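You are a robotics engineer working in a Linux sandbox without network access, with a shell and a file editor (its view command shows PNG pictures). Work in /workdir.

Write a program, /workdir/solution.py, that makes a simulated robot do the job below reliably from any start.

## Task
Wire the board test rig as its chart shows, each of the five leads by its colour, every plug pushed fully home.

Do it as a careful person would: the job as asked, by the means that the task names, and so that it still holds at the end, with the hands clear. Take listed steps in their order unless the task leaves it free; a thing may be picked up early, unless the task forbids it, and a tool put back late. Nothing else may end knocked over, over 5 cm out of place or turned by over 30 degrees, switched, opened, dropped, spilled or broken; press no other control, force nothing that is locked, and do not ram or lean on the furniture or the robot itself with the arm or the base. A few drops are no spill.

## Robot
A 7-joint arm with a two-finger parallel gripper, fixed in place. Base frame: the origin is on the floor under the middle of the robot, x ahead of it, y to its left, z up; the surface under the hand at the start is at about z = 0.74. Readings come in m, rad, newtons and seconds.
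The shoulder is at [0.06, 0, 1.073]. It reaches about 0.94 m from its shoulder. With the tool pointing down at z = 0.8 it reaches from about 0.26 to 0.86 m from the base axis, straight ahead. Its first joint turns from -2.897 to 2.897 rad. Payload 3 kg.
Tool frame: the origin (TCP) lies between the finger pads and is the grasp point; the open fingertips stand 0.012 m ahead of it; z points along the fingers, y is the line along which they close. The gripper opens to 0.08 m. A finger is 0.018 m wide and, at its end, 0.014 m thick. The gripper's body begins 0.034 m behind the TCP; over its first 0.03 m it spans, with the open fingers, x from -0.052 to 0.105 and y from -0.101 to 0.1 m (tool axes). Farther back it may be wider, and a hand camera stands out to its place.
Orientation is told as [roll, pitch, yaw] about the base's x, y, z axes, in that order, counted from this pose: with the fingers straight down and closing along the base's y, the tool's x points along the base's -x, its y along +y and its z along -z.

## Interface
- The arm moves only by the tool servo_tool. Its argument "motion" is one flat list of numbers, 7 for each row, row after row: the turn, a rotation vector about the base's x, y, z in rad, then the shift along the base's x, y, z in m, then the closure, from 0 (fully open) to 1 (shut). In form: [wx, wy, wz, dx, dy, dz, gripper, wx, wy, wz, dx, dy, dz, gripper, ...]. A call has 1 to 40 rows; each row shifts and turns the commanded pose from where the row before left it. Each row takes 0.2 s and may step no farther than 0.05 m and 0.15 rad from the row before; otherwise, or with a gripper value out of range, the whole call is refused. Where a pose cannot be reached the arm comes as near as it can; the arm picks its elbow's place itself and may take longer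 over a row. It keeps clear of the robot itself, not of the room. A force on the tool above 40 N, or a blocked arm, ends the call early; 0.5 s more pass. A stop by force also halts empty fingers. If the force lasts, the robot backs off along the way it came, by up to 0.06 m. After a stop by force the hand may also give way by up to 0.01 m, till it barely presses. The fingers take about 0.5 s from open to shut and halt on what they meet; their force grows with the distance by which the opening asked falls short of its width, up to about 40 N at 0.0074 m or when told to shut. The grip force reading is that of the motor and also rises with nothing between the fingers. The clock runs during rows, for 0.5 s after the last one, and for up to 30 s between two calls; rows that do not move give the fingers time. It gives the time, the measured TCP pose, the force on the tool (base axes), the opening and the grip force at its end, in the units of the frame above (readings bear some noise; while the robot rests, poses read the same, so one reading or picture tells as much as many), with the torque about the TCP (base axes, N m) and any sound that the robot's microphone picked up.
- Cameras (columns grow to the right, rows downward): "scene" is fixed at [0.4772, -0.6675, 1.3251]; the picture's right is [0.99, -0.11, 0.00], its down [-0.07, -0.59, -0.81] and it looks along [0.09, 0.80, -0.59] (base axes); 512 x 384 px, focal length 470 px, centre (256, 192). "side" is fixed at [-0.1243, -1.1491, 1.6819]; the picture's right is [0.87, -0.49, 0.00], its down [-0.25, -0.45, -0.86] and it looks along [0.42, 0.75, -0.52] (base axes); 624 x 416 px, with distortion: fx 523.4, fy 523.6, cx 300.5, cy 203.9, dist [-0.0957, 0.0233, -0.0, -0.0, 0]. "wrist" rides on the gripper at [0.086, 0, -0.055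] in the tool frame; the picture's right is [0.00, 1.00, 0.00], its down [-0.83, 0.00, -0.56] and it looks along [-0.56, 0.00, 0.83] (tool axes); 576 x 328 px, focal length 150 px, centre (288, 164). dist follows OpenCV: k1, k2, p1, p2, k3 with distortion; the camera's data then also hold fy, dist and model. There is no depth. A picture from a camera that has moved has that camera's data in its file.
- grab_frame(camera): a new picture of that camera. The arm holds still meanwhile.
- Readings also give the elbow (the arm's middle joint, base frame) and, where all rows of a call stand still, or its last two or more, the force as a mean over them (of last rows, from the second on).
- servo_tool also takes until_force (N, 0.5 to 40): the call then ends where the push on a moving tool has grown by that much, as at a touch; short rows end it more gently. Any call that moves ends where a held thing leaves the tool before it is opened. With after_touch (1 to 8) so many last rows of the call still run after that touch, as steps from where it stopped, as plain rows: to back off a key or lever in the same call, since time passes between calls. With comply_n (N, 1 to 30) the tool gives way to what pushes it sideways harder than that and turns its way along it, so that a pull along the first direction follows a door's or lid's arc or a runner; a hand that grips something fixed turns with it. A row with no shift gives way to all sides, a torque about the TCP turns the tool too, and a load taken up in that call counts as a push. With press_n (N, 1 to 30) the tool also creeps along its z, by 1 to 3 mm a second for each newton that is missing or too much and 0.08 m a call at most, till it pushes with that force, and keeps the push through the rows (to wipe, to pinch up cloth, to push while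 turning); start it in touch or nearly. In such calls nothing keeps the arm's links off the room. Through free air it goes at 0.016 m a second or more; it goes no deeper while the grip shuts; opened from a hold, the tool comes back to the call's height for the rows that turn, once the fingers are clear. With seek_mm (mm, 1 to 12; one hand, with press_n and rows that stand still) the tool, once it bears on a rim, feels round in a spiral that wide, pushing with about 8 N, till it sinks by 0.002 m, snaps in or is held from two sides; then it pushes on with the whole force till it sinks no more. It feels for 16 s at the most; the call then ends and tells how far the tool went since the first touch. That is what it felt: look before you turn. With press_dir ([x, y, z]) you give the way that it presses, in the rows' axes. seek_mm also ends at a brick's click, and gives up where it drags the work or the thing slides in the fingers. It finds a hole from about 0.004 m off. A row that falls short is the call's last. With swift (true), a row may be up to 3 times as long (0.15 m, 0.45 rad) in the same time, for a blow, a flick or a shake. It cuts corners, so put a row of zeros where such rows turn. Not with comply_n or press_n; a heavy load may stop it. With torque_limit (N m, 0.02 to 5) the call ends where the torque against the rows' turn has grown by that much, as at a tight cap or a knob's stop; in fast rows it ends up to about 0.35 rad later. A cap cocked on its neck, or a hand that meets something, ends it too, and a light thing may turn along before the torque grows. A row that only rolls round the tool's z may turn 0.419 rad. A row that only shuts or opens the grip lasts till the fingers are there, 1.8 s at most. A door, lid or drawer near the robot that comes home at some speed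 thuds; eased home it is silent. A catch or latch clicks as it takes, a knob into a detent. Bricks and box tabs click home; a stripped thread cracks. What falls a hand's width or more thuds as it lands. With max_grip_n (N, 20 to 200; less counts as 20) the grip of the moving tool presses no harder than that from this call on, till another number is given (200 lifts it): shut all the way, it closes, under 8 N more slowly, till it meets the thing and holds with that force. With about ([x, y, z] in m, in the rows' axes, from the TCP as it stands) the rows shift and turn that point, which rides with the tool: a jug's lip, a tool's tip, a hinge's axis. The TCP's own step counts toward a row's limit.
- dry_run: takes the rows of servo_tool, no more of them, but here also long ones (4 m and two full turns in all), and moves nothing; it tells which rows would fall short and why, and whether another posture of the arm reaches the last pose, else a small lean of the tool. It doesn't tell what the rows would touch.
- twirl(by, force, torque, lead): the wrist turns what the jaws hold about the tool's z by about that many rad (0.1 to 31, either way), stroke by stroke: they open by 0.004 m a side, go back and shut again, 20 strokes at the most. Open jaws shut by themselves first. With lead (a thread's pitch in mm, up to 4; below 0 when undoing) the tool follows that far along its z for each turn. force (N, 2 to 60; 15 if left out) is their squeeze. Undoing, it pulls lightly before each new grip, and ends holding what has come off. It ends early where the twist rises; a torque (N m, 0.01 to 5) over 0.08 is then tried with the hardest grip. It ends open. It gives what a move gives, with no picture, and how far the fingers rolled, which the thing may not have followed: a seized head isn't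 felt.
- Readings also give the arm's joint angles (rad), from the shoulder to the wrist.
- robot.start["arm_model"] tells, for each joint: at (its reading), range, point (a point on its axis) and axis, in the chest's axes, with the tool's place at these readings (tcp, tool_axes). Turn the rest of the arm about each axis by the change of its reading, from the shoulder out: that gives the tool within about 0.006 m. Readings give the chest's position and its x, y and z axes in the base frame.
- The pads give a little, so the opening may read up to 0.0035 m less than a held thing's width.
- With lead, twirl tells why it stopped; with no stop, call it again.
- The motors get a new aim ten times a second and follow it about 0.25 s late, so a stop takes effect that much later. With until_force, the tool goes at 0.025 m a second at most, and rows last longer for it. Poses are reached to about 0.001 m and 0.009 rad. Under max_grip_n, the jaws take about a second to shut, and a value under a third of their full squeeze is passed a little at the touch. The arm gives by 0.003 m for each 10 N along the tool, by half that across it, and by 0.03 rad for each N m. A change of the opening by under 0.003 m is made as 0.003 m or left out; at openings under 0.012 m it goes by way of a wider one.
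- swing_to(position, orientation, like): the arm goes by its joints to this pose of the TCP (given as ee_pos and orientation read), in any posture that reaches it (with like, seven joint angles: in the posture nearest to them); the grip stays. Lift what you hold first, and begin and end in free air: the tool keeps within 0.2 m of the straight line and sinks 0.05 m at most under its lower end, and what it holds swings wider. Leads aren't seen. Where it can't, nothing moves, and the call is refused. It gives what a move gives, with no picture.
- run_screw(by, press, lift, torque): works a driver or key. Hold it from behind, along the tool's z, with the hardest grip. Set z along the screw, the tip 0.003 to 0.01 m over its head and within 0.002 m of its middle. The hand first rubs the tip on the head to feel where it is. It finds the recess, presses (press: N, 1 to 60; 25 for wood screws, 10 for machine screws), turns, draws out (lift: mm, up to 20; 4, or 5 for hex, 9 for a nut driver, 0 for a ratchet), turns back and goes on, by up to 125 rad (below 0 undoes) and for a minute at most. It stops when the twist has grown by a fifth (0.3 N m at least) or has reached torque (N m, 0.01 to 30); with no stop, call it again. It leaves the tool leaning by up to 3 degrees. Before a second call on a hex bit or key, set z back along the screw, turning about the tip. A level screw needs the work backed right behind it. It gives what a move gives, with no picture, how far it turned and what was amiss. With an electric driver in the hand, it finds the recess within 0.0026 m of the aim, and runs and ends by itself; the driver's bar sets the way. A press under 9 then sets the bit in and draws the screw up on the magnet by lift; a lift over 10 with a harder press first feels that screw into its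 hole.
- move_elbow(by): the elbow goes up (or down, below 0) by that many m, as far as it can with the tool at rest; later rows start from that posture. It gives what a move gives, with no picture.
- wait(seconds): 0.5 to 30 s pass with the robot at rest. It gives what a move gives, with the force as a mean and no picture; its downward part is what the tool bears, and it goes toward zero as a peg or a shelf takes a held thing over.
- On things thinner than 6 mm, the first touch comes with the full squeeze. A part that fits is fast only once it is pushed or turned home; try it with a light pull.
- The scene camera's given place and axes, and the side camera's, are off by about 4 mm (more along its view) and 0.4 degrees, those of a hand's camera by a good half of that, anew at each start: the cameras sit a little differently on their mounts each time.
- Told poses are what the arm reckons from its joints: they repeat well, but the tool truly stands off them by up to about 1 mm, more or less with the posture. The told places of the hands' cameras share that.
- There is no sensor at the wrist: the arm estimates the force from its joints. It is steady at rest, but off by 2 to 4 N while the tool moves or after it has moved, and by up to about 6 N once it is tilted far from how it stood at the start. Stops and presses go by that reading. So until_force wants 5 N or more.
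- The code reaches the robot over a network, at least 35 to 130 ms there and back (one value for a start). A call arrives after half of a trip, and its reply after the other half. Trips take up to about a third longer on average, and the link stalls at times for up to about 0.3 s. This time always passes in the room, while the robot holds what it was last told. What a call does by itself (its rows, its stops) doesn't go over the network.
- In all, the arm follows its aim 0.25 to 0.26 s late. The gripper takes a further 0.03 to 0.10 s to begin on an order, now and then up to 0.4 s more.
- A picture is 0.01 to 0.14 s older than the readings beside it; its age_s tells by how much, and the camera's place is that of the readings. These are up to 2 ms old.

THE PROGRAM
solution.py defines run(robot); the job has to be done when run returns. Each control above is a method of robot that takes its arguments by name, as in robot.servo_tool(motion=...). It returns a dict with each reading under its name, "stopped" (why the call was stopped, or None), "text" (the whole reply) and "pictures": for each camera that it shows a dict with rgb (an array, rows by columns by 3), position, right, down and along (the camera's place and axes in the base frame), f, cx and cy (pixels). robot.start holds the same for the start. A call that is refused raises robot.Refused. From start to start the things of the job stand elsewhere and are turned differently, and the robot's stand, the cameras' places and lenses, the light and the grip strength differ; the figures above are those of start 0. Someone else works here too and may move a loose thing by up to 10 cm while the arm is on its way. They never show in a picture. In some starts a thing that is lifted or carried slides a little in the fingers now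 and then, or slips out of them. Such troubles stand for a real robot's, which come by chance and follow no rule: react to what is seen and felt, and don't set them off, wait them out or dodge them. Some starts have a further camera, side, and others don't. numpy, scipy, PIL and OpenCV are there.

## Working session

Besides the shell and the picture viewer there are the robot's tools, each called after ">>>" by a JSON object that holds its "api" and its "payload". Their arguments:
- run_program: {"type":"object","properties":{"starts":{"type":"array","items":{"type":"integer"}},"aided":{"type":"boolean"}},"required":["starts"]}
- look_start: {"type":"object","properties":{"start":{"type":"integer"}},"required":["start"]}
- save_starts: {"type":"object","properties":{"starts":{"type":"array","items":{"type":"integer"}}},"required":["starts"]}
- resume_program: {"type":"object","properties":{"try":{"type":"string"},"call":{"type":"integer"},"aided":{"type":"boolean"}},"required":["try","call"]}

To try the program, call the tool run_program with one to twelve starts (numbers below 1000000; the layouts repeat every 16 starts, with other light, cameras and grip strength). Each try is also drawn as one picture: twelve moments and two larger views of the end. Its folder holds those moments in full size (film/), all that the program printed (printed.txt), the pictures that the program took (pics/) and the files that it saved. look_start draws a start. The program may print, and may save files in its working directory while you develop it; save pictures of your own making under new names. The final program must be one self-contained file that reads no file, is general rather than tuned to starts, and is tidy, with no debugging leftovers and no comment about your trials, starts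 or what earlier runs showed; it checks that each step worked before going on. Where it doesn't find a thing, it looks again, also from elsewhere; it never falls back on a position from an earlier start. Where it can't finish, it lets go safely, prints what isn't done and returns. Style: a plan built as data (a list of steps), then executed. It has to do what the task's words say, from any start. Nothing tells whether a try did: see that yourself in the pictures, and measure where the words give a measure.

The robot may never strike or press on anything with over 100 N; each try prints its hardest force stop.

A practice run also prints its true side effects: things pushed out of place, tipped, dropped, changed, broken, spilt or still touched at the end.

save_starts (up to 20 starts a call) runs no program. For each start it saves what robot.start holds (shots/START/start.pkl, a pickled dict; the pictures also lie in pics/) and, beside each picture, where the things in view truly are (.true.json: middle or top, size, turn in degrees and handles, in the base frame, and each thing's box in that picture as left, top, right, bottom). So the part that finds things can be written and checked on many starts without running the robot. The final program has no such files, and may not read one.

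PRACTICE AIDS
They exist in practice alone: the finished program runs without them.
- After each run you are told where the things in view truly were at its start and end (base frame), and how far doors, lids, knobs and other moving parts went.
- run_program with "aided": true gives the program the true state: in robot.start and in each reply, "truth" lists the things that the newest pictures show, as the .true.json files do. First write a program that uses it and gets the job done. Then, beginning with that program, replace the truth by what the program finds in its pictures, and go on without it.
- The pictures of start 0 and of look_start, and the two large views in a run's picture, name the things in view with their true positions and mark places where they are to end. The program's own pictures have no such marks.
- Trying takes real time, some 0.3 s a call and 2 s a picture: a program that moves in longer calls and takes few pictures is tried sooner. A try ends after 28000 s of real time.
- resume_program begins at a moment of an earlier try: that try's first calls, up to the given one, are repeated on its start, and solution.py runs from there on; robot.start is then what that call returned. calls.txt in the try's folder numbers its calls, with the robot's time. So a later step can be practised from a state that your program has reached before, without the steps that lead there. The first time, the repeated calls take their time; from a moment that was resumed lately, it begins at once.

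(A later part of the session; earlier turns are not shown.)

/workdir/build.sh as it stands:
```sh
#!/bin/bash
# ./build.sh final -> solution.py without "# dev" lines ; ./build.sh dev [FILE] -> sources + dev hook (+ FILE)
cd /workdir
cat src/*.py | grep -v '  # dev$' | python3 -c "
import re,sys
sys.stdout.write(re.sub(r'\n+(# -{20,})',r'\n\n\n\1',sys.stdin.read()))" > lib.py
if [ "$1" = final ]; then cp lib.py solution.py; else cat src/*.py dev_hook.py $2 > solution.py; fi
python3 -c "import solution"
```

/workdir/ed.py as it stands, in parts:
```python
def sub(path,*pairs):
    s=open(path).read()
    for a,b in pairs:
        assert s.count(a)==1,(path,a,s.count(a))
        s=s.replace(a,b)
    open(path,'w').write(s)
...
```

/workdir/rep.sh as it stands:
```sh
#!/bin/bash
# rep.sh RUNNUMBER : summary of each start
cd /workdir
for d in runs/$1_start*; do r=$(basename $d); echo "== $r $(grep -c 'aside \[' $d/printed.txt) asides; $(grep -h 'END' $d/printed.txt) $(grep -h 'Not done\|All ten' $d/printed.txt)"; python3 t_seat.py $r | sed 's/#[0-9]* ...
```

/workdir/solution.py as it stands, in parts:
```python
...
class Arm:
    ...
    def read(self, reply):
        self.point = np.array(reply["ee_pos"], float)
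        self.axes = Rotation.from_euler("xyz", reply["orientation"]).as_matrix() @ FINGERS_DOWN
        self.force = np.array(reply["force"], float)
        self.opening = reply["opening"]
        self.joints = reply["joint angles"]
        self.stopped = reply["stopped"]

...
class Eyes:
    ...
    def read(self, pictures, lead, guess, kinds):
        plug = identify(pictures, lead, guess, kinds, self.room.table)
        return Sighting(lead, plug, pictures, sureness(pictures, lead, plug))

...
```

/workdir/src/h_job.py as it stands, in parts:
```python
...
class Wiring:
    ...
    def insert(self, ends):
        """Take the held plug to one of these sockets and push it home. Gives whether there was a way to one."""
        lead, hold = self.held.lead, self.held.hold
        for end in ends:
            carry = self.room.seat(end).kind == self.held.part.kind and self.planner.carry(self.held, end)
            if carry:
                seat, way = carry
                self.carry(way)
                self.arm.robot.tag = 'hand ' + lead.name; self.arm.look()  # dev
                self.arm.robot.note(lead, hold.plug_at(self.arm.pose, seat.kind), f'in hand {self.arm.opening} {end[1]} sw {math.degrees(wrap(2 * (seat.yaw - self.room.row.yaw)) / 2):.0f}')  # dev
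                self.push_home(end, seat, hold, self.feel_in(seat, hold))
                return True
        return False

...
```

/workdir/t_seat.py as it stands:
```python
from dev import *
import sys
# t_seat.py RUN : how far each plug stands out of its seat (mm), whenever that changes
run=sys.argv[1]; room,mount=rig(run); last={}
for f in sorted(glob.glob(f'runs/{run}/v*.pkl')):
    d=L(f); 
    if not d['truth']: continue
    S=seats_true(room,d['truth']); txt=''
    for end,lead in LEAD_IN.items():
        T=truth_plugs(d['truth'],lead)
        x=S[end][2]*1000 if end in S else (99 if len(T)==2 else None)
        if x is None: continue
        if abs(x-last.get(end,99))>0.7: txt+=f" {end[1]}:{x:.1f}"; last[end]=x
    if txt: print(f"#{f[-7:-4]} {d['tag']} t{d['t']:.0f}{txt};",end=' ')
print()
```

```bash
cd /workdir && ./rep.sh 044; awk '/^connect blue/,/^connect white/' runs/043_start181/printed.txt | cut -c1-200 | head -90
```

```text
== 044_start182 4 asides; END 1499.6  All ten plugs are home.
t271 -:0.9; t393 +:0.7; t482 +:1.4 A:-1.0; t749 BAT+:-0.8; t830 COM:-1.0; t944 USB:0.3; t1025 OUT:0.2; t1186 5V:0.9; t1273 IN:-0.9; t1437 BAT-:-0.8; 
== 044_start183 4 asides; END 1457.2  All ten plugs are home.
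t272 -:-0.5; t456 +:-0.5; t538 A:-0.3; t737 BAT+:-0.0; t881 COM:-0.3; t989 USB:0.3; t1062 OUT:0.2; t1137 IN:0.2; t1218 5V:1.5; t1245 5V:0.5; t1396 BAT-:-0.0; 
    look black n2 0.63 out 2.0
== 044_start184 6 asides; END 1973.3  All ten plugs are home.
t408 -:-0.0; t534 +:-0.1; t691 A:-1.0; t889 BAT+:-0.8; t990 COM:-1.0; t1164 OUT:-0.0; t1246 USB:0.3; t1539 5V:-0.1; t1618 IN:-0.1; t1702 +:0.9; t1762 +:-0.1; t1863 BAT-:-0.8; 
Trouble in step ('connect', 'black', 0): the plug stuck on its way in
Trouble in step ('connect', 'blue', 0, 1): the fingers did not get down beside the plug
Trouble in step ('connect', 'white', 0, 1): the fingers did not get down beside the plug
    [stop] 1682.3 stopped in row 14: the force on the tool changed by as much  [1.2, 0.1, 2.2] [0.6674, 0.1557, 0.784]
Trouble in step ('inspect', 'supply'): stopped in row 14: the force on the tool changed by as much as was asked; the commanded pose now lies on the row's line, 
== 044_start185 6 asides; END 1622.3  All ten plugs are home.
t268 -:0.1; t388 +:0.1; t541 A:-0.9; t836 BAT+:-0.8; t924 COM:-0.9; t1036 USB:0.4; t1117 OUT:0.3; t1265 IN:0.3; t1406 5V:0.3; t1564 BAT-:-0.8; 
== 044_start186 4 asides; END 1556.9  All ten plugs are home.
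t261 -:1.1; t379 +:1.1; t461 A:-1.6; t648 BAT+:-1.5; t997 COM:-1.6; t1109 USB:1.3; t1161 USB:0.6; t1185 OUT:1.5; t1267 5V:1.5; t1344 IN:1.2; t1496 BAT-:-1.5; 
Trouble in step ('connect', 'yellow', 1, 0): the plug is no longer where it was
== 044_start187 4 asides; END 1449.2  All ten plugs are home.
t324 -:0.5; t443 +:0.4; t530 A:-0.5; t713 BAT+:-0.3; t826 COM:-0.5; t937 USB:0.3; t1014 OUT:0.2; t1090 5V:1.2; t1233 IN:-0.1; t1386 BAT-:-0.3; 
connect blue 0 1 812.0
    find 0.95 small [-18, -186, 4] y88 d0 r0 #107 true-est [0.2, 0.8, 1.2] yaw 1 dip 0
    find 0.96 wide [-61, -186, 4] y89 d0 r0 #107 true-est [-0.3, 0.7, 0.7] yaw 0 dip 0
    shift grasp cable 0.089 skew 0.0 cov 0.0 72 180 [-8.   0.   7.1]
    touch 1.1
    grip 0.0022 34.7
    aside [-180. -270.    2.] -90
    find 0.95 small [-102, -257, 4] y11 d0 r0 #114 true-est [0.4, -0.7, 1.2] yaw 180 dip 1
    find 0.96 wide [-114, -224, 4] y46 d0 r0 #114 true-est [-1.2, -0.1, 1.7] yaw 180 dip -2
      try True 30 0
      try True 22 0
      try True 46 0
      try True 32 0
      try True 19 0
      try True 5 0
    hover 0.92 wide [-114, -224, 4] y46 d0 r0 #115 true-est [-1.2, -0.1, 1.7] yaw 180 dip -2
    touch 1.6
    grip 0.0152 34.5
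    in hand 0.0152 OUT sw -0 wide [-20, -303, 13] y0 d0 r0 #116 true-est [-0.3, -1.4, 2.7] yaw 180 dip 0
    push 10.0:0 8.2:2 6.5:6 4.5:11 1.2:8 -0.6:14 -0.7:23 | side [ 0.  -1.6] [4. 3.]
    push 0.1:10 -0.2:19 -0.2:30 | side [0.  0.1] [4. 8.]
    find 0.94 small [-10, -336, 7] y-37 d6 r-8 #123 true-est [2.0, -0.3, -0.5] yaw -180 dip 9
    shift grasp cable 0.119 skew 0.0 cov 0.0 79 180 [-8.   0.   7.1]
    touch 0.9
    grip 0.003 34.6
    aside [-120. -330.    2.] 90
    find 0.86 small [-66, -240, 7] y53 d-3 r17 #130 true-est [0.8, -0.9, -2.2] yaw 179 dip 0 KIND
      try True 226 0
      try True 181 0
      try True 268 0
      try True 232 0
    shift grasp small 0.0 skew 0.0 cov 0.0 62 160 [-1.5666  0.     13.2387]
    hover 0.83 small [-66, -240, 7] y53 d-3 r17 #131 true-est [0.8, -0.9, -2.2] yaw 179 dip 0 KIND
Trouble in step ('connect', 'blue', 0, 1): the fingers did not get down beside the plug
connect blue 0 1 1085.7
    find 0.87 small [-67, -241, 6] y55 d-3 r16 #138 true-est [2.5, -1.2, -1.6] yaw 178 dip 0 KIND
      try True 219 0
      try True 176 0
      try True 259 0
      try True 226 0
    shift grasp cable 0.129 skew 0.0 cov 0.0 81 180 [-8.   0.   7.1]
    grip 0.0026 35.4
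    aside [-120. -270.    2.] 90
    find 0.65 small [-130, -142, 8] y116 d10 r17 #145 true-est [2.2, -1.3, -2.2] yaw 179 dip 0 KIND
    find 0.66 small [-130, -142, 7] y116 d11 r17 #156 true-est [2.2, -1.3, -2.2] yaw 179 dip 0 KIND
    shift grasp small 0.0 skew 0.0 cov 0.0 60 160 [-9.0841  0.     15.9748]
    hover 0.42 small [-130, -142, 7] y116 d11 r17 #157 true-est [2.2, -1.3, -2.2] yaw 179 dip 0 KIND
    grip 0.0152 34.9
    aside [-150. -150.    4.] 0
    find 0.82 small [-150, -150, 7] y121 d-1 r16 #164 true-est [0.8, -1.3, -1.9] yaw 179 dip 0 KIND
    TANGLED
    shift grasp small 0.0 skew 0.0 cov 0.0 66 20 [ 1.5666  0.     13.2387]
    hover 0.82 small [-150, -150, 7] y121 d-1 r16 #165 true-est [0.8, -1.3, -1.9] yaw 179 dip 0 KIND
    grip 0.0148 34.6
    aside [-150.  -90.    4.] 0
    find 0.95 small [-186, -139, 4] y130 d0 r0 #172 true-est [0.6, 0.6, 1.2] yaw 180 dip 0
      try True 0 0
    hover 0.93 small [-186, -139, 4] y130 d0 r0 #173 true-est [0.6, 0.6, 1.2] yaw 180 dip 0
    touch 1.0
    grip 0.0122 34.6
    in hand 0.0122 USB sw -0 small [-26, -203, 14] y-0 d-0 r0 #174 true-est [1.4, -0.7, 2.1] yaw -180 dip 0
    push 7.4:4 6.5:10 4.7:14 1.3:10 1.2:22 | side [-0.1 -1.1] [1. 4.]
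    push 1.0:11 0.9:17 0.7:27 | side [-0.2  0.2] [1. 9.]
connect white 0 1 1421.1
connect blue 0 1 1733.6
    find 0.95 wide [-122, -143, 4] y113 d0 r0 #221 true-est [-0.5, -0.2, 0.7] yaw 179 dip 0
      try True 0 0
    hover 0.96 wide [-122, -143, 4] y113 d0 r0 #222 true-est [-0.5, -0.2, 0.7] yaw 179 dip 0
    touch 0.7
    grip 0.0152 34.8
    in hand 0.0152 OUT sw -0 wide [-19, -303, 13] y-0 d0 r0 #223 true-est [1.0, 0.4, 1.9] yaw -180 dip 0
    push 10.7:0 8.8:2 6.9:7 5.4:13 1.5:9 1.3:18 1.1:25 | side [-0.8 -0.7] [2. 5.]
    push 1.1:11 0.8:21 0.7:29 | side [-0.9  0.2] [4. 9.]
connect white 0 1 1818.3
```

```bash
cd /workdir && cp -r src src_044 && ./build.sh final && awk 'length>120' solution.py | wc -l && wc -l solution.py && grep -n "print(\|open(\|truth\|_pk\|_Spy\|# dev\|\.tag\|\.note(" solution.py; python3 -m pyflakes solution.py 2>&1 | head; sed -n 1,470p solution.py
```

```text
0
1899 solution.py
1883:            print(f"Trouble in step {step}: {trouble}")
1899:    print("Not done: " + "; ".join(missing) if missing else "All ten plugs are home.")
python3.13: No module named pyflakes
"""Wire the board test rig as its chart shows.

The wrist camera finds the five instruments and their sockets, which also calibrates the camera.
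Each plug is then found, fitted in 3-D, picked up, pushed home by feel and checked by eye.
"""
import itertools
import math
from dataclasses import dataclass, replace
from functools import cached_property

import cv2
import numpy as np
from scipy import ndimage
from scipy.optimize import least_squares
from scipy.spatial.transform import Rotation

MM = 0.001
UP = np.array([0.0, 0.0, 1.0])
TABLE_Z = 0.74
rad = math.radians


# ---------------------------------------------------------------- what the things look like

GREY, WHITE, DARK, METAL = (150, 150, 150), (235, 235, 232), (40, 40, 42), (170, 170, 170)
RED, GREEN, ORANGE, BEIGE = (200, 50, 50), (50, 130, 70), (215, 115, 45), (175, 170, 152)


@dataclass(frozen=True)
class Socket:
    """A socket in its instrument's axes (mm): depth behind the front, left of the middle, height."""
    place: tuple
    kind: str
    on_top: bool = False
    colour: tuple = DARK


@dataclass(frozen=True)
class Instrument:
    """A box of size (depth, width, height) in mm, with its usual place (depth, left) beside the meter.

    Marks on its top are (near, far, right, left, colour); juts are boxes (low, high) that stand out from it.
    """
    size: tuple
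    colour: tuple
    row_place: tuple
    marks: tuple
    sockets: dict
    juts: tuple = ()


INSTRUMENTS = {
    "supply": Instrument(
        (150, 130, 110), BEIGE, (29, 150), ((50, 130, -42, 42, (130, 127, 114)),),
        {"-": Socket((0, 38, 26.2), "banana"), "GND": Socket((0, 0, 26.2), "banana", colour=GREEN),
         "+": Socket((0, -38, 26.2), "banana", colour=RED)},
        (((-15, -53, 55), (0, -31, 102)),)),
    "meter": Instrument(
        (158, 90, 37), ORANGE, (0, 0),
        ((6, 152, -41, 41, (75, 75, 80)), (118, 147, -34, 34, (170, 185, 155)), (59, 101, -21, 21, (50, 50, 52))),
        {"A": Socket((17, 29, 36.5), "banana", True, RED), "COM": Socket((17, 0, 36.5), "banana", True),
         "V": Socket((17, -29, 36.5), "banana", True, RED)},
        (((54, -26, 37), (106, 26, 52)),)),
    "board": Instrument(
        (110, 140, 28), (115, 117, 125), (9, -160),
        ((52, 102, -52, 52, (50, 85, 55)), (60, 92, 50, 64, WHITE), (60, 92, -64, -50, WHITE),
         (6, 14, -55, -29, WHITE)),
        {"BAT+": Socket((16, 48.2, 28.5), "banana", True, RED), "BAT-": Socket((16, 10, 28.5), "banana", True),
         "USB": Socket((0, -42, 13.3), "small")},
        (((50, -66, 28), (104, 66, 46)),)),
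    "tester": Instrument(
        (55, 92, 30), (60, 60, 62), (19, -325),
        ((27, 50, -29, 29, (35, 40, 55)), (7, 15, 9, 35, (190, 190, 190)), (7, 15, -29, -15, (190, 190, 190))),
        {"OUT": Socket((0, 22, 13.3), "wide"), "IN": Socket((0, -22, 13.3), "small")}),
    "hub": Instrument(
        (70, 84, 34), WHITE, (19, -445), (),
        {"5V": Socket((0, 20, 14.2), "wide"), "9V": Socket((0, -20, 14.2), "wide")}),
}
PORT_OPENINGS = {"wide": (12.8, 5.2), "small": (9.0, 3.0)}
CHART_BOX = (165, -520, 0), (330, 300, 280)


@dataclass(frozen=True)
class PlugKind:
    """Length, width and height (m) of a plug's body and of its pin."""
    name: str
    body: tuple
    pin: tuple


PLUG_KINDS = {kind.name: kind for kind in (
    PlugKind("banana", (0.028, 0.0111, 0.0111), (0.014, 0.004, 0.004)),
    PlugKind("wide", (0.025, 0.0151, 0.0083), (0.010, 0.012, 0.0045)),
    PlugKind("small", (0.024, 0.012, 0.0073), (0.007, 0.0083, 0.0025)))}
CABLE = PlugKind("cable", (0.016, 0.0038, 0.0038), (0.0, 0.0, 0.0))


@dataclass(frozen=True)
class Lead:
    """A lead's colour, its length (m), and the two sockets that the chart gives it."""
    name: str
    colour: tuple
    length: float
    ends: tuple


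CHART = {lead.name: lead for lead in (
    Lead("black", DARK, 0.52, (("supply", "-"), ("board", "BAT-"))),
    Lead("red", (173, 49, 45), 0.31, (("supply", "+"), ("meter", "A"))),
    Lead("yellow", (203, 165, 37), 0.34, (("meter", "COM"), ("board", "BAT+"))),
    Lead("blue", (58, 88, 157), 0.32, (("board", "USB"), ("tester", "OUT"))),
    Lead("white", WHITE, 0.32, (("tester", "IN"), ("hub", "5V"))))}
LEAD_IN = {end: lead for lead in CHART.values() for end in lead.ends}


# ---------------------------------------------------------------- geometry and pictures

FINGERS_DOWN = np.diag([-1.0, 1.0, -1.0])


def unit(vector):
    return np.asarray(vector, float) / np.linalg.norm(vector)


def heading(angle):
    return np.array([math.cos(angle), math.sin(angle), 0.0])


def bearing(vector):
    return math.atan2(vector[1], vector[0])


def wrap(angle):
    return (angle + math.pi) % (2 * math.pi) - math.pi


def turn(rotation_vector):
    return Rotation.from_rotvec(rotation_vector).as_matrix()


def turn_between(start, end):
    return Rotation.from_matrix(end @ start.T).as_rotvec()


@dataclass(frozen=True)
class Pose:
    """A pose of the tool. At yaw 0 the camera is on the robot's side; a positive tilt lowers the camera."""
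    point: np.ndarray
    yaw: float
    tilt: float = 0.0

    @property
    def axes(self):
        return turn(UP * self.yaw) @ turn([0.0, -self.tilt, 0.0]) @ FINGERS_DOWN

    def shifted(self, shift):
        return replace(self, point=self.point + shift)

    def at_height(self, height):
        return self.shifted(UP * (height - self.point[2]))

    def within_wrist(self):
        """The same pose, with the yaw that lies nearest to the middle of the wrist's range."""
        middle = bearing(self.point) + rad(45)
        return replace(self, yaw=middle + wrap(self.yaw - middle))

    def toward(self, other, share):
        return Pose(self.point + (other.point - self.point) * share, self.yaw + (other.yaw - self.yaw) * share,
                    self.tilt + (other.tilt - self.tilt) * share)


def between(start, end, step, swing):
    """Poses after start up to end, at most step (m) and swing (rad) apart."""
    angle = math.hypot(end.yaw - start.yaw, end.tilt - start.tilt)
    count = max(1, math.ceil(max(np.linalg.norm(end.point - start.point) / step, angle / swing)))
    return [start.toward(end, k / count) for k in range(1, count + 1)]


@dataclass(frozen=True)
class Plug:
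    """A plug's pose: the middle of its body's front, its pin's bearing and dip below level, and its roll."""
    kind: PlugKind
    shoulder: np.ndarray
    yaw: float
    dip: float = 0.0
    roll: float = 0.0

    @cached_property
    def axes(self):
        """Columns: along the pin, to its left, and above it."""
        return Rotation.from_euler("xyz", (self.roll, self.dip, self.yaw)).as_matrix()

    def point(self, ahead, left=0.0, above=0.0):
        return self.shoulder + self.axes @ (ahead, left, above)

    @property
    def middle(self):
        return self.point(-self.kind.body[0] / 2)

    @property
    def width(self):
        """How much room the body takes between fingers that close level on it."""
        return self.kind.body[1] * abs(math.cos(self.roll)) + self.kind.body[2] * abs(math.sin(self.roll))

    def shifted(self, shift):
        return replace(self, shoulder=self.shoulder + shift)

    @classmethod
    def about(cls, kind, middle, *angles):
        """The plug whose body has its middle there."""
        plug = cls(kind, np.asarray(middle, float), *angles)
        return plug.shifted(plug.axes[:, 0] * kind.body[0] / 2)


@dataclass(frozen=True)
class Hold:
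    """How a plug sits in the fingers: its shoulder in the tool's axes, and its pin's slope from the tool's x to z."""
    shoulder: np.ndarray
    slope: float

    @classmethod
    def of(cls, slope, back, above):
        """The hold whose grasp point lies back from the plug's shoulder and above its axis."""
        along = np.array([math.cos(slope), 0.0, math.sin(slope)])
        down = np.array([-along[2], 0.0, along[0]]) * math.copysign(1.0, along[0])
        return cls(along * back + down * above, slope)

    def as_gripped(self, tool, plug):
        """This hold as it turns out when the tool, where it is, closes on the plug."""
        return replace(self, shoulder=tool.axes.T @ (plug.shoulder - tool.point) * (1, 0, 1))

    def pose_for(self, plug):
        """The tool's pose that goes with this pose of the plug."""
        if self.slope < math.pi / 2:
            pose = Pose(plug.shoulder, plug.yaw + math.pi, plug.dip - self.slope)
        else:
            pose = Pose(plug.shoulder, plug.yaw, math.pi - self.slope - plug.dip)
        return pose.shifted(-pose.axes @ self.shoulder).within_wrist()

    def plug_at(self, pose, kind):
        """The plug's pose that goes with this pose of the tool."""
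        shoulder = pose.point + pose.axes @ self.shoulder
        if self.slope < math.pi / 2:
            return Plug(kind, shoulder, pose.yaw + math.pi, pose.tilt + self.slope)
        return Plug(kind, shoulder, pose.yaw, math.pi - self.slope - pose.tilt)


CAMERA_PLACE = np.array([0.086, 0.0, -0.055])
CAMERA_SLANT = rad(34.2)
CAMERA_AXES = np.array([[0.0, 1.0, 0.0], [-math.cos(CAMERA_SLANT), 0.0, -math.sin(CAMERA_SLANT)],
                        [-math.sin(CAMERA_SLANT), 0.0, math.cos(CAMERA_SLANT)]])


def looking_at(target, yaw, slant, distance):
    """The tool pose whose camera sees target from that distance, slant off the vertical, in the picture's middle."""
    sight = heading(yaw) * math.sin(slant) - UP * math.cos(slant)
    pose = Pose(target - sight * distance, yaw, slant - CAMERA_SLANT)
    return pose.shifted(-pose.axes @ CAMERA_PLACE).within_wrist()


def bench_colour(pixels):
    """The commonest light, nearly grey colour: the bench's."""
    light = pixels.mean(axis=1)
    tint = (pixels[:, [0, 2]] + 5) / (pixels[:, 1:2] + 5)
    chosen = (np.abs(tint - 1).max(axis=1) < 0.35) & (light > 0.6 * np.percentile(light, 80))
    return np.median(pixels[chosen] if chosen.any() else pixels, axis=0).astype(np.float32)


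def tones(rgb):
    """Brightness and two colour differences, weighted for matching drawings against pictures."""
    return rgb @ np.float32([[0.2, 1.0, 0.5], [0.3, -1.0, 0.5], [0.1, 0.0, -1.0]])


class View:
    """A wrist picture with the camera's pose, corrected by the mount's error (shift, turn) in the camera's axes."""

    def __init__(self, picture, mount, opening):
        self.focal = picture["f"]
        self.middle = np.array([picture["cx"], picture["cy"]]) - 0.5
        self.told_place = np.array(picture["position"], float)
        self.told_axes = Rotation.from_matrix([picture["right"], picture["down"], picture["along"]]).as_matrix()
        self.correct(mount)
        rgb = np.asarray(picture["rgb"], np.float32)
        self.room = self.clear_of_hand(rgb.shape[:2], opening)
        gain = GREY[0] / bench_colour(rgb[self.room > 0])
        self.rgb, self.brightest = rgb * gain, 248 * gain.mean()

    def correct(self, mount):
        self.place = self.told_place + self.told_axes.T @ mount[:3]
        self.axes = turn(mount[3:]) @ self.told_axes

    def project(self, points):
        local = (points - self.place) @ self.axes.T
        return self.middle + self.focal * local[..., :2] / np.maximum(local[..., 2:], 1e-4)

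    def ray(self, pixels):
        flat = (np.asarray(pixels, float) - self.middle) / self.focal
        return np.concatenate([flat, np.ones_like(flat[..., :1])], -1) @ self.axes

    def sample(self, image, points, outside=0.0):
        """The values of image (this view's size) at a 2-D array of points."""
        pixels = self.project(points).astype(np.float32)
        return cv2.remap(image, pixels[..., 0], pixels[..., 1], cv2.INTER_LINEAR, borderValue=(outside,) * 3)

    def clear_of_hand(self, shape, opening):
        """1 where the picture shows the room, 0 where it shows the fingers or the gripper's body."""
        mask = np.ones(shape, np.uint8)
        for side in (-1, 1):
            corners = [(x, side * (opening / 2 + y), z) for x in (-0.012, 0.013)
                       for y, z in ((-0.003, 0.016), (0.017, 0.016), (-0.003, -0.036), (0.032, -0.036))]
            local = (np.array(corners) - CAMERA_PLACE) @ CAMERA_AXES.T
            outline = self.middle + self.focal * local[:, :2] / local[:, 2:]
            cv2.fillConvexPoly(mask, cv2.convexHull(outline.round().astype(np.int32)), 0)
        mask[int(self.middle[1] + 0.62 * self.focal):] = 0
        return mask.astype(np.float32)


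def plane(origin, row_axis, column_axis, rows, columns):
    """Points of a plane as a 2-D array, at the given distances along its two axes."""
    return origin + rows[:, None, None] * row_axis + columns[None, :, None] * column_axis


def span(low, high, step):
    return low + step * np.arange(round((high - low) / step) + 1)


def best_match(image, template):
    """The correlation of the best match and its (row, column), to a fraction of a cell."""
    score = cv2.matchTemplate(image, template, cv2.TM_CCOEFF_NORMED)
    peak = np.array(np.unravel_index(score.argmax(), score.shape))
    place = peak.astype(float)
    for axis, step in enumerate(np.eye(2, dtype=int)):
        if 0 < peak[axis] < score.shape[axis] - 1:
            before, here, after = score[tuple(peak - step)], score[tuple(peak)], score[tuple(peak + step)]
            place[axis] += 0.5 * (before - after) / min(before - 2 * here + after, -1e-9)
    return float(score.max()), place


# ---------------------------------------------------------------- the rig

@dataclass
class Placement:
    """Where an instrument stands: the middle of its front's foot, and the bearing from its front to its back."""
    foot: np.ndarray
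    yaw: float

    @property
    def axes(self):
        return turn(UP * self.yaw)

    def point(self, millimetres):
        return self.foot + np.asarray(millimetres, float) * MM @ self.axes.T


def top_template(model, eye, cell):
    """A drawing of an instrument as seen from eye (mm, its own axes), in the plane of its top, with its first cell."""
    depth, width, height = model.size
    top = np.array([(back, left) for back in (0, depth) for left in (-width / 2, width / 2)])
    outline = np.concatenate([top, top + (eye[:2] - top) * height / eye[2]])
    rows, columns = (span(low - 9, high + 9, cell) for low, high in zip(outline.min(axis=0), outline.max(axis=0)))
    first = np.array([rows[0], columns[0]])
    back, left = np.meshgrid(rows, columns, indexing="ij")
    image = np.full(back.shape + (3,), GREY, np.float32)
    hull = cv2.convexHull(((outline - first)[:, ::-1] / cell).round().astype(np.int32))
    cv2.fillConvexPoly(image, hull, [0.7 * level for level in model.colour])
    for near, far, right_end, left_end, colour in ((0, depth, -width / 2, width / 2, model.colour),) + model.marks:
        image[(back >= near) & (back <= far) & (left >= right_end) & (left <= left_end)] = colour
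    for socket in model.sockets.values():
        if socket.on_top:
            image[np.hypot(back - socket.place[0], left - socket.place[1]) < 8.5] = socket.colour
    return cv2.GaussianBlur(image, (0, 0), 0.8), first


def match_top(view, model, guess, reach, turns, cell):
    """Search for an instrument within reach (mm) of a guessed placement. Gives (score, placement)."""
    template, first = top_template(model, (view.place - guess.foot) @ guess.axes / MM, cell)
    cells = round(reach / cell)
    rows, columns = (first[k] + cell * np.arange(-cells, template.shape[k] + cells) for k in range(2))
    image = tones(np.where(view.room[..., None] > 0, view.rgb, np.float32(GREY[0])))
    best = (-1.0, guess)
    for by in np.radians(turns):
        frame = Placement(guess.foot, guess.yaw + by)
        points = plane(frame.point((0, 0, model.size[2])), *frame.axes.T[:2], rows * MM, columns * MM)
        score, place = best_match(view.sample(image, points), tones(template))
        if score > best[0]:
            best = (score, Placement(frame.point((*(place - cells) * cell, 0)), frame.yaw))
    return best


def socket_template(model, socket, cell, blur):
    """A drawing of a socket with a little of the face around it."""
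    if socket.kind == "banana":
        rows = columns = span(-10.5, 10.5, cell)
        radius = np.hypot(*np.meshgrid(rows, columns, indexing="ij"))
        layers = (radius < 8.3, socket.colour), (radius < 3.8, METAL), (radius < 2.1, (15, 15, 15))
    else:
        width, height = PORT_OPENINGS[socket.kind]
        rows, columns = span(-4.5, 4.5, cell), span(-width / 2 - 4.5, width / 2 + 4.5, cell)
        up, across = np.abs(np.meshgrid(rows, columns, indexing="ij"))
        outside = np.maximum(up - height / 2, across - width / 2)
        layers = (outside < 1.2, METAL), (outside < 0, (15, 15, 15))
    face = model.marks[0][4] if model.colour == ORANGE else model.colour
    image = np.full((len(rows), len(columns), 3), face, np.float32)
    for where, colour in layers:
        image[where] = colour
    return cv2.GaussianBlur(image, (0, 0), blur / cell), rows, columns


def spot_socket(view, model, socket, placement, reach):
    """The pixel at which the view shows a socket that is expected within reach (mm), or None."""
    cell = 0.25
    middle, (back, left, up) = placement.point(socket.place), placement.axes.T
    normal, row_axis = (up, back) if socket.on_top else (-back, up)
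    sight = view.place - middle
    distance = np.linalg.norm(sight)
    if distance > 0.2 or sight @ normal < 0.5 * distance or unit(sight) @ view.axes[2] > -0.75:
        return None
    template, rows, columns = socket_template(model, socket, cell, 0.8 * distance / view.focal / MM)
    around = [span(axis[0] - reach, axis[-1] + reach, cell) * MM for axis in (rows, columns)]
    score, place = best_match(view.sample(view.rgb, plane(middle, row_axis, left, *around)), template)
    shift = place * cell - reach
    found = middle + (shift[0] * row_axis + shift[1] * left) * MM
    seen = view.sample(view.room, plane(found, row_axis, left, rows * MM, columns * MM))
    if score < 0.55 or np.abs(shift).max() > reach - cell or seen.min() < 0.5:
        return None
    return view.project(found)


def adjust(views, placements, mount, reach):
    """Fit the placements and the camera's mount to the sockets seen in all views.

    Gives the placements, the mount and, for each instrument, how many sightings agree with the fit.
    """
    names = list(placements)
    sightings = [(view, name, socket, pixel) for view in views for name in names
                 for socket in INSTRUMENTS[name].sockets.values()
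                 if (pixel := spot_socket(view, INSTRUMENTS[name], socket, placements[name], reach)) is not None]
    first = np.array([[*placements[name].foot, placements[name].yaw] for name in names])

    def unpack(x):
        for view in views:
            view.correct(x[:6])
        return {name: Placement(row[:3], row[3]) for name, row in zip(names, x[6:].reshape(-1, 4))}

    def misses(x):
        placed = unpack(x)
        return np.array([view.project(placed[name].point(socket.place)) - pixel
                         for view, name, socket, pixel in sightings]).reshape(-1, 2)

    def residuals(x):
        rows = x[6:].reshape(-1, 4)
        return np.concatenate([misses(x).ravel() / 0.3, x[:3] / (2.5 * MM), x[3:6] / 0.005,
                               ((rows - first) / (0.01, 0.01, 0.01, 0.03)).ravel(),
                               [(rows[:, 2].mean() - TABLE_Z) / (0.5 * MM)],
                               ((rows[:, 2:] - rows[:, 2:].mean(axis=0)) / (0.4 * MM, 0.003)).ravel()])

    fit = least_squares(residuals, np.concatenate([mount, first.ravel()]), loss="soft_l1", x_scale=MM)
    agreeing = np.linalg.norm(misses(fit.x), axis=1) < 1.2
    counts = {name: sum(good and seen[1] == name for good, seen in zip(agreeing, sightings)) for name in names}
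    return unpack(fit.x), fit.x[:6], counts


# ---------------------------------------------------------------- keeping clear of things

def block(xs, ys, zs, step=9):
    """Points (m) on the faces of a box whose extents are given in mm."""
    ticks = [np.linspace(low, high, math.ceil(abs(high - low) / step) + 1) for low, high in (xs, ys, zs)]
    grid = np.stack(np.meshgrid(*ticks, indexing="ij"), -1)
    skin = np.ones(grid.shape[:3], bool)
    skin[1:-1, 1:-1, 1:-1] = False
```

```bash
cd /workdir && python3 - <<'E'
import ast,re,collections
s=open('solution.py').read(); t=ast.parse(s)
defs=set()
for n in ast.walk(t):
    if isinstance(n,(ast.FunctionDef,ast.ClassDef)): defs.add(n.name)
for n in t.body:
    if isinstance(n,ast.Assign):
        for x in ast.walk(n.targets[0]):
            if isinstance(x,ast.Name): defs.add(x.id)
    if isinstance(n,(ast.Import,ast.ImportFrom)):
        for a in n.names: defs.add(a.asname or a.name)
print('unused:',[d for d in defs if len(re.findall(r'\b'+d+r'\b',s))<2])
# unused locals
for f in ast.walk(t):
    if isinstance(f,ast.FunctionDef):
        st={x.id for x in ast.walk(f) if isinstance(x,ast.Name) and isinstance(x.ctx,ast.Store)}|{a.arg for a in f.args.args}
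        ld={x.id for x in ast.walk(f) if isinstance(x,ast.Name) and isinstance(x.ctx,ast.Load)}
        u=st-ld-{'_','self','cls'}
        if u: print(f.name,u)
print([l for l in s.splitlines() if '#' in l and not l.startswith('# ---')])
E
sed -n 470,830p solution.py
```

```text
unused: ['run']
insert {'lead'}
['    # the steps that a plan is made of']
    skin[1:-1, 1:-1, 1:-1] = False
    return grid[skin] * MM


def rings(*sections):
    """Points (m) on circles round the tool's z, given as (z, radius) in mm."""
    return np.array([heading(angle) * radius + UP * z for z, radius in sections
                     for angle in np.radians(np.arange(0, 360, 15))]) * MM


CAMERA_BODY = CAMERA_PLACE + block((-16, 16), (-14, 14), (-25, 1)) @ CAMERA_AXES
HAND_BODY = np.concatenate([
    block((-20, 20), (-102, 102), (-34, -55), 11), block((-31, 31), (-102, 102), (-58, -100), 16),
    block((-52, -30), (-16, 16), (-45, -81)), CAMERA_BODY,
    block((0, 88), (-30, 30), (-108, -150), 20) @ turn(UP * rad(135)),
    rings((-105, 46), (-125, 46), (-150, 70), (-180, 95), (-215, 100), (-260, 100))])
FINGER = np.concatenate([block((-9, 9), (0, 14), (12, -6), 6), block((-10, 10), (8, 27), (-20, -34))])


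def finger_points(opening):
    finger = FINGER + (0.0, opening / 2, 0.0)
    return np.concatenate([finger, finger * (1, -1, 1)])


def cargo_points(hold, kind):
    """Points of a held plug in the tool's axes."""
    level = Pose(np.zeros(3), 0.0)
    plug = hold.plug_at(level, kind)
    return np.array([plug.point(ahead) for ahead in np.linspace(-kind.body[0], kind.pin[0], 6)]) @ level.axes


@dataclass(frozen=True)
class Box:
    origin: np.ndarray
    axes: np.ndarray
    low: np.ndarray
    high: np.ndarray

    @classmethod
    def on(cls, placement, low, high):
        return cls(placement.foot, placement.axes, np.array(low) * MM, np.array(high) * MM)

    @classmethod
    def around(cls, plug):
        length, width, height = plug.kind.body
        return cls(plug.shoulder, plug.axes, -np.array([length + 0.012, width / 2, height / 2]),
                   np.array([0.0, width / 2, height / 2]))

    def distance(self, points):
        local = (points - self.origin) @ self.axes
        beyond = np.maximum(self.low - local, local - self.high)
        return np.linalg.norm(np.maximum(beyond, 0.0), axis=-1) + np.minimum(beyond.max(axis=-1), 0.0)

    def is_hit(self, place, rays, margin):
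        """Which of the rays from place pass through the box."""
        start, inverse = (place - self.origin) @ self.axes, 1 / (rays @ self.axes + 1e-9)
        first, second = (self.low - margin - start) * inverse, (self.high + margin - start) * inverse
        return np.maximum(np.minimum(first, second).max(axis=-1), 0.0) < np.maximum(first, second).min(axis=-1)


class Room:
    """The bench, the instruments and the plugs that are already in their sockets."""

    def __init__(self, placements):
        self.placements = placements
        self.row = placements["meter"]
        self.table = float(np.mean([placement.foot[2] for placement in placements.values()]))
        self.seated = {}
        self.fixtures = [Box.on(self.row, *CHART_BOX)]
        for name, placement in placements.items():
            depth, width, height = INSTRUMENTS[name].size
            case = (0, -width / 2, 0), (depth, width / 2, height)
            self.fixtures += [Box.on(placement, *extent) for extent in (case,) + INSTRUMENTS[name].juts]

    def seat(self, end, swivel=0.0):
        """The pose of a plug that is home in this socket. One that stands upright may be swivelled."""
        placement, socket = self.placements[end[0]], INSTRUMENTS[end[0]].sockets[end[1]]
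        yaw, dip = (placement.yaw + math.pi + swivel, math.pi / 2) if socket.on_top else (placement.yaw, 0.0)
        return Plug(PLUG_KINDS[socket.kind], placement.point(socket.place), yaw, dip)

    def gap(self, points):
        """How near the points come to anything but the bench."""
        boxes = self.fixtures + [Box.around(plug) for plug in self.seated.values()]
        return min(box.distance(points).min() for box in boxes)

    def clearance(self, pose, opening, cargo=None):
        """How near the hand, and what it holds, comes to anything. The fingers may go down to the bench."""
        parts = [HAND_BODY, finger_points(opening)] + ([] if cargo is None else [cargo])
        points = pose.point + np.concatenate(parts) @ pose.axes.T
        return min(self.gap(points), points[:len(HAND_BODY), 2].min() - self.table)

    def way_clear(self, poses, opening, cargo, margin):
        return all(self.clearance(pose, opening, cargo) >= margin
                   for start, end in zip(poses, poses[1:]) for pose in between(start, end, 0.015, 0.15))

    def routes(self, start, goal, opening, floor, cargo=None):
        """Clear ways up, across and down to goal that cross at least floor over the bench.

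        The first rises and sinks upright; the later ones slant toward the robot, where the arm reaches higher.
        """
        ends = min(self.clearance(start, opening, cargo), self.clearance(goal, opening, cargo))
        margin, out = min(0.008, ends - 0.0015), -self.row.axes[:, 0]
        for slant in (0.0, 0.06, 0.15):
            for rise, pull in ((0, 0), (0.02, 0), (0, 0.05), (0.02, 0.05), (0.05, 0), (0.03, 0.1), (0.1, 0), (0.17, 0)):
                height = max(start.point[2], goal.point[2], self.table + floor) + rise
                first, last = (pose.at_height(height).shifted(out * slant) for pose in (start, goal))
                way = [first, first.shifted(out * pull), last.shifted(out * pull), last, goal]
                if self.way_clear([start] + way, opening, cargo, margin):
                    yield way
                    break


# ---------------------------------------------------------------- the arm

FULL_OPENING = 0.08
GIVE = 0.0006


class Trouble(Exception):
    """A step did not work."""


class Arm:
    """Moves the tool through Poses and keeps the newest readings."""

    def __init__(self, robot):
        self.robot = robot
        self.mount = np.zeros(6)
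        self.width = FULL_OPENING
        self.aim = Pose(np.zeros(3), 0.0)
        self.first_joints = [float(angle) for angle in robot.start["joint angles"]]
        self.read(robot.start)
        self.take_measured()

    def read(self, reply):
        self.point = np.array(reply["ee_pos"], float)
        self.axes = Rotation.from_euler("xyz", reply["orientation"]).as_matrix() @ FINGERS_DOWN
        self.force = np.array(reply["force"], float)
        self.opening = reply["opening"]
        self.joints = reply["joint angles"]
        self.stopped = reply["stopped"]

    @property
    def pose(self):
        """The measured pose."""
        yaw = self.aim.yaw + wrap(bearing(self.axes[:, 1]) - math.pi / 2 - self.aim.yaw)
        fingers = self.axes[:, 2]
        return Pose(self.point, yaw, math.atan2(fingers @ heading(yaw), -fingers[2]))

    @property
    def closure(self):
        return min(1.0, max(0.0, 1 - self.width / FULL_OPENING))

    def take_measured(self):
        """Count the next rows from where the tool is."""
        self.aim, self.aim_axes = self.pose, self.axes

    def rows(self, poses):
        """The rows that lead from pose to pose."""
        rows, point, axes = [], self.aim.point, self.aim_axes
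        for pose in poses:
            rows += [*turn_between(axes, pose.axes), *(pose.point - point), self.closure]
            point, axes = pose.point, pose.axes
        return [float(x) for x in rows]

    def steps(self, poses, step, swing):
        return [pose for start, end in zip((self.aim, *poses), poses) for pose in between(start, end, step, swing)]

    def can_reach(self, *poses):
        """Whether the arm can follow this way from where it is."""
        try:
            reply = self.robot.dry_run(motion=self.rows(self.steps(poses, 0.4, 1.2)))
        except self.robot.Refused:
            return False
        return "fall short" not in reply["text"]

    def square_up(self):
        """Turn out any sideways lean that the tool has taken on."""
        lean = turn_between(self.aim_axes, self.aim.axes)
        if np.linalg.norm(lean) > 0.03:
            count = math.ceil(np.linalg.norm(lean) / 0.1)
            self.robot.servo_tool(motion=[float(x) for x in (*lean / count, 0, 0, 0, self.closure)] * count)
            self.aim_axes = self.aim.axes

    def move(self, *poses, step=0.03, swing=0.11, **options):
        """Go through the poses. Gives False if the arm stopped or fell short on the way."""
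        self.square_up()
        way = self.steps(poses, step, swing)
        for first in range(0, len(way), 40):
            batch = way[first:first + 40]
            self.read(self.robot.servo_tool(motion=self.rows(batch), **options))
            self.aim, self.aim_axes = batch[-1], batch[-1].axes
            if self.stopped or self.is_off_aim():
                self.take_measured()
                return False
        return True

    def is_off_aim(self):
        return (np.linalg.norm(self.point - self.aim.point) > 0.005 + GIVE * np.linalg.norm(self.force)
                or np.linalg.norm(turn_between(self.axes, self.aim_axes)) > 0.08)

    def go(self, *poses, **options):
        if not self.move(*poses, **options):
            raise Trouble(self.stopped or "the arm fell short of its goal")

    def settle(self, goal):
        """Bring the measured pose to the goal."""
        self.go(goal, step=0.008, swing=0.05)
        for _ in range(3):
            if np.linalg.norm(self.point - goal.point) < 0.0004:
                break
            self.take_measured()
            self.go(goal)
        self.take_measured()

    def nudge(self, shift):
        """Shift the aim a little, however far the tool lags behind it."""
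        aim = self.aim.shifted(shift)
        self.read(self.robot.servo_tool(motion=self.rows([aim])))
        self.aim, self.aim_axes = aim, aim.axes
        if self.stopped:
            self.take_measured()

    def ease_off(self, load):
        """Take this load (N) off the tool and leave it where it is."""
        point, lag = self.point, self.aim.point - self.point
        self.nudge(-lag * min(1.0, (0.001 + GIVE * max(load, 0.0)) / (np.linalg.norm(lag) + 1e-9)))
        self.aim = replace(self.aim, point=point)

    def grip(self, width):
        self.width = width
        self.move(self.aim, self.aim, self.aim)

    def is_holding(self):
        return self.width == 0 and self.opening > 0.001

    def is_wound_up(self):
        """Whether the shoulder has turned far from where the hand is, or the forearm nearly to its end."""
        return abs(self.joints[0] - bearing(self.point)) > 1.1 or abs(self.joints[4]) > 2.4

    def swing_to(self, pose):
        """Go by the joints to this pose, in the posture nearest to the first. Gives whether the arm got there."""
        orientation = Rotation.from_matrix(pose.axes @ FINGERS_DOWN).as_euler("xyz")
        try:
            self.read(self.robot.swing_to(position=pose.point.tolist(), orientation=orientation.tolist(),
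                                          like=self.first_joints))
        except self.robot.Refused:
            return False
        self.aim = pose
        self.take_measured()
        return not self.stopped

    def look(self):
        self.move(self.aim)
        picture = self.robot.grab_frame(camera="wrist")["pictures"]["wrist"]
        return View(picture, self.mount, self.opening)


# ---------------------------------------------------------------- finding the rig

def find_way(arm, room, goal, opening, floor, cargo=None, before=(), after=()):
    """A clear way to goal that the arm can follow, with these poses before and after it; or None."""
    ways = room.routes(before[-1] if before else arm.aim, goal, opening, floor, cargo)
    return next((way for way in ways if arm.can_reach(*before, *way, *after)), None)


def look_at(arm, room, target, yaw, slant, distance, floor=0.0):
    """A view of target, or None. It is taken from farther off or lower down where the hand has no room or reach."""
    for lower in (0.0, rad(18)):
        poses = (looking_at(target, yaw, slant + lower, distance + farther) for farther in span(0.0, 0.12, 0.01))
        pose = next((pose for pose in poses if room.clearance(pose, arm.width) > 0.012), None)
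        way = pose and find_way(arm, room, pose, arm.width, floor)
        if way:
            arm.go(*way)
            return arm.look()
    return None


def row_from(meter):
    return {name: Placement(meter.point((*model.row_place, 0)), meter.yaw) for name, model in INSTRUMENTS.items()}


def match_from_above(arm, name, guess, reach, turns):
    pose = looking_at(guess.point((30, 0, 30)), guess.yaw, rad(28), 0.3)
    if not arm.can_reach(pose):
        return 0.0, guess
    arm.go(pose)
    return match_top(arm.look(), INSTRUMENTS[name], guess, reach, turns, 1.5)


def find_row(arm):
    """Rough placements of all instruments, from the meter and the tester as seen from above."""
    for azimuth in (0.35, 0.0, 0.7, -0.35):
        arm.go(Pose(heading(azimuth) * 0.6 + UP * 1.08, azimuth, rad(-15)))
        guess = Placement(heading(azimuth) * 0.65 + UP * TABLE_Z, azimuth)
        score, meter = match_top(arm.look(), INSTRUMENTS["meter"], guess, 500, range(-70, 71, 5), 3.0)
        if score < 0.35:
            continue
        score, meter = match_from_above(arm, "meter", meter, 40, range(-8, 9))
        if score < 0.5:
            continue
        score, tester = match_from_above(arm, "tester", row_from(meter)["tester"], 21, (0,))
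        found, usual = tester.foot - meter.foot, np.array(INSTRUMENTS["tester"].row_place) * MM
        yaw = wrap(bearing(found) - bearing(usual))
        agrees = abs(np.linalg.norm(found) - np.linalg.norm(usual)) < 0.006 and abs(wrap(yaw - meter.yaw)) < rad(2.5)
        return row_from(Placement(meter.foot, yaw) if score > 0.25 and agrees else meter)
    raise Trouble("the rig was not found")


def socket_views(names, sides):
    """For each face that takes plugs: its instrument, its sockets' middle (mm), and a side and slant to see it from."""
    for name in names:
        model = INSTRUMENTS[name]
        for on_top in (True, False):
            places = [socket.place for socket in model.sockets.values() if socket.on_top == on_top]
            slant = 34 if on_top else 62 if model.size[2] > 60 else 50
            angles = [(side, slant) for side in sides] + ([(150, 0), (0, 55)] if on_top else [])
            for side, slant in angles if places else ():
                yield name, np.mean(places, axis=0), rad(side), rad(slant)


def survey(arm):
    """Measure every instrument by its sockets, and with them the camera's mount."""
    room, views = Room(find_row(arm)), []
    wanted = list(INSTRUMENTS)
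    for sides in ((-22, 22), (0, -35, 35), (-10, 10)):
        for name, middle, side, slant in socket_views(wanted, sides):
            placement = room.placements[name]
            views.append(look_at(arm, room, placement.point(middle), placement.yaw + side, slant, 0.135))
        placements = room.placements
        for reach in (9, 3):
            placements, arm.mount, counts = adjust([view for view in views if view], placements, arm.mount, reach)
        room = Room(placements)
        wanted = [name for name, count in counts.items() if count < 4]
        if not wanted:
            return room
    raise Trouble("the sockets of these were not found: " + ", ".join(wanted))


# ---------------------------------------------------------------- seeing plugs

WORK_AREA = Box(np.zeros(3), np.eye(3), np.array([-0.40, -0.62, -0.002]), np.array([0.16, 0.42, 0.0]))
EDGE_BLUR = 0.55
SHADOW = 0.2
STRIDE = 0.005


def all_but(lead):
    return [other for other in CHART.values() if other != lead]


def chroma(rgb):
    """Hue and saturation as one complex number."""
    red, green, blue = np.moveaxis(np.asarray(rgb, np.float32), -1, 0)
    return ((red - green) + 1j * (green - blue)) / (np.maximum(np.maximum(red, green), blue) + 15)


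class Picture:
    """A view with what is known of the room: where it shows the bench, and how each lead's colour stands out."""

    def __init__(self, view, room):
```

```bash
cd /workdir && python3 - <<'E'
from ed import sub
sub('src/h_job.py',("        lead, hold = self.held.lead, self.held.hold\n        for end in ends:","        hold = self.held.hold\n        lead = self.held.lead  # dev\n        for end in ends:"))
E
./build.sh final && grep -n -A11 "def insert" solution.py && cp solution.py solution_045.py && md5sum solution.py
```

```text
1680:    def insert(self, ends):
1681-        """Take the held plug to one of these sockets and push it home. Gives whether there was a way to one."""
1682-        hold = self.held.hold
1683-        for end in ends:
1684-            carry = self.room.seat(end).kind == self.held.part.kind and self.planner.carry(self.held, end)
1685-            if carry:
1686-                seat, way = carry
1687-                self.carry(way)
1688-                self.push_home(end, seat, hold, self.feel_in(seat, hold))
1689-                return True
1690-        return False
1691-
71290a62183c4f9ff29aebbc98c1e28e  solution.py
```

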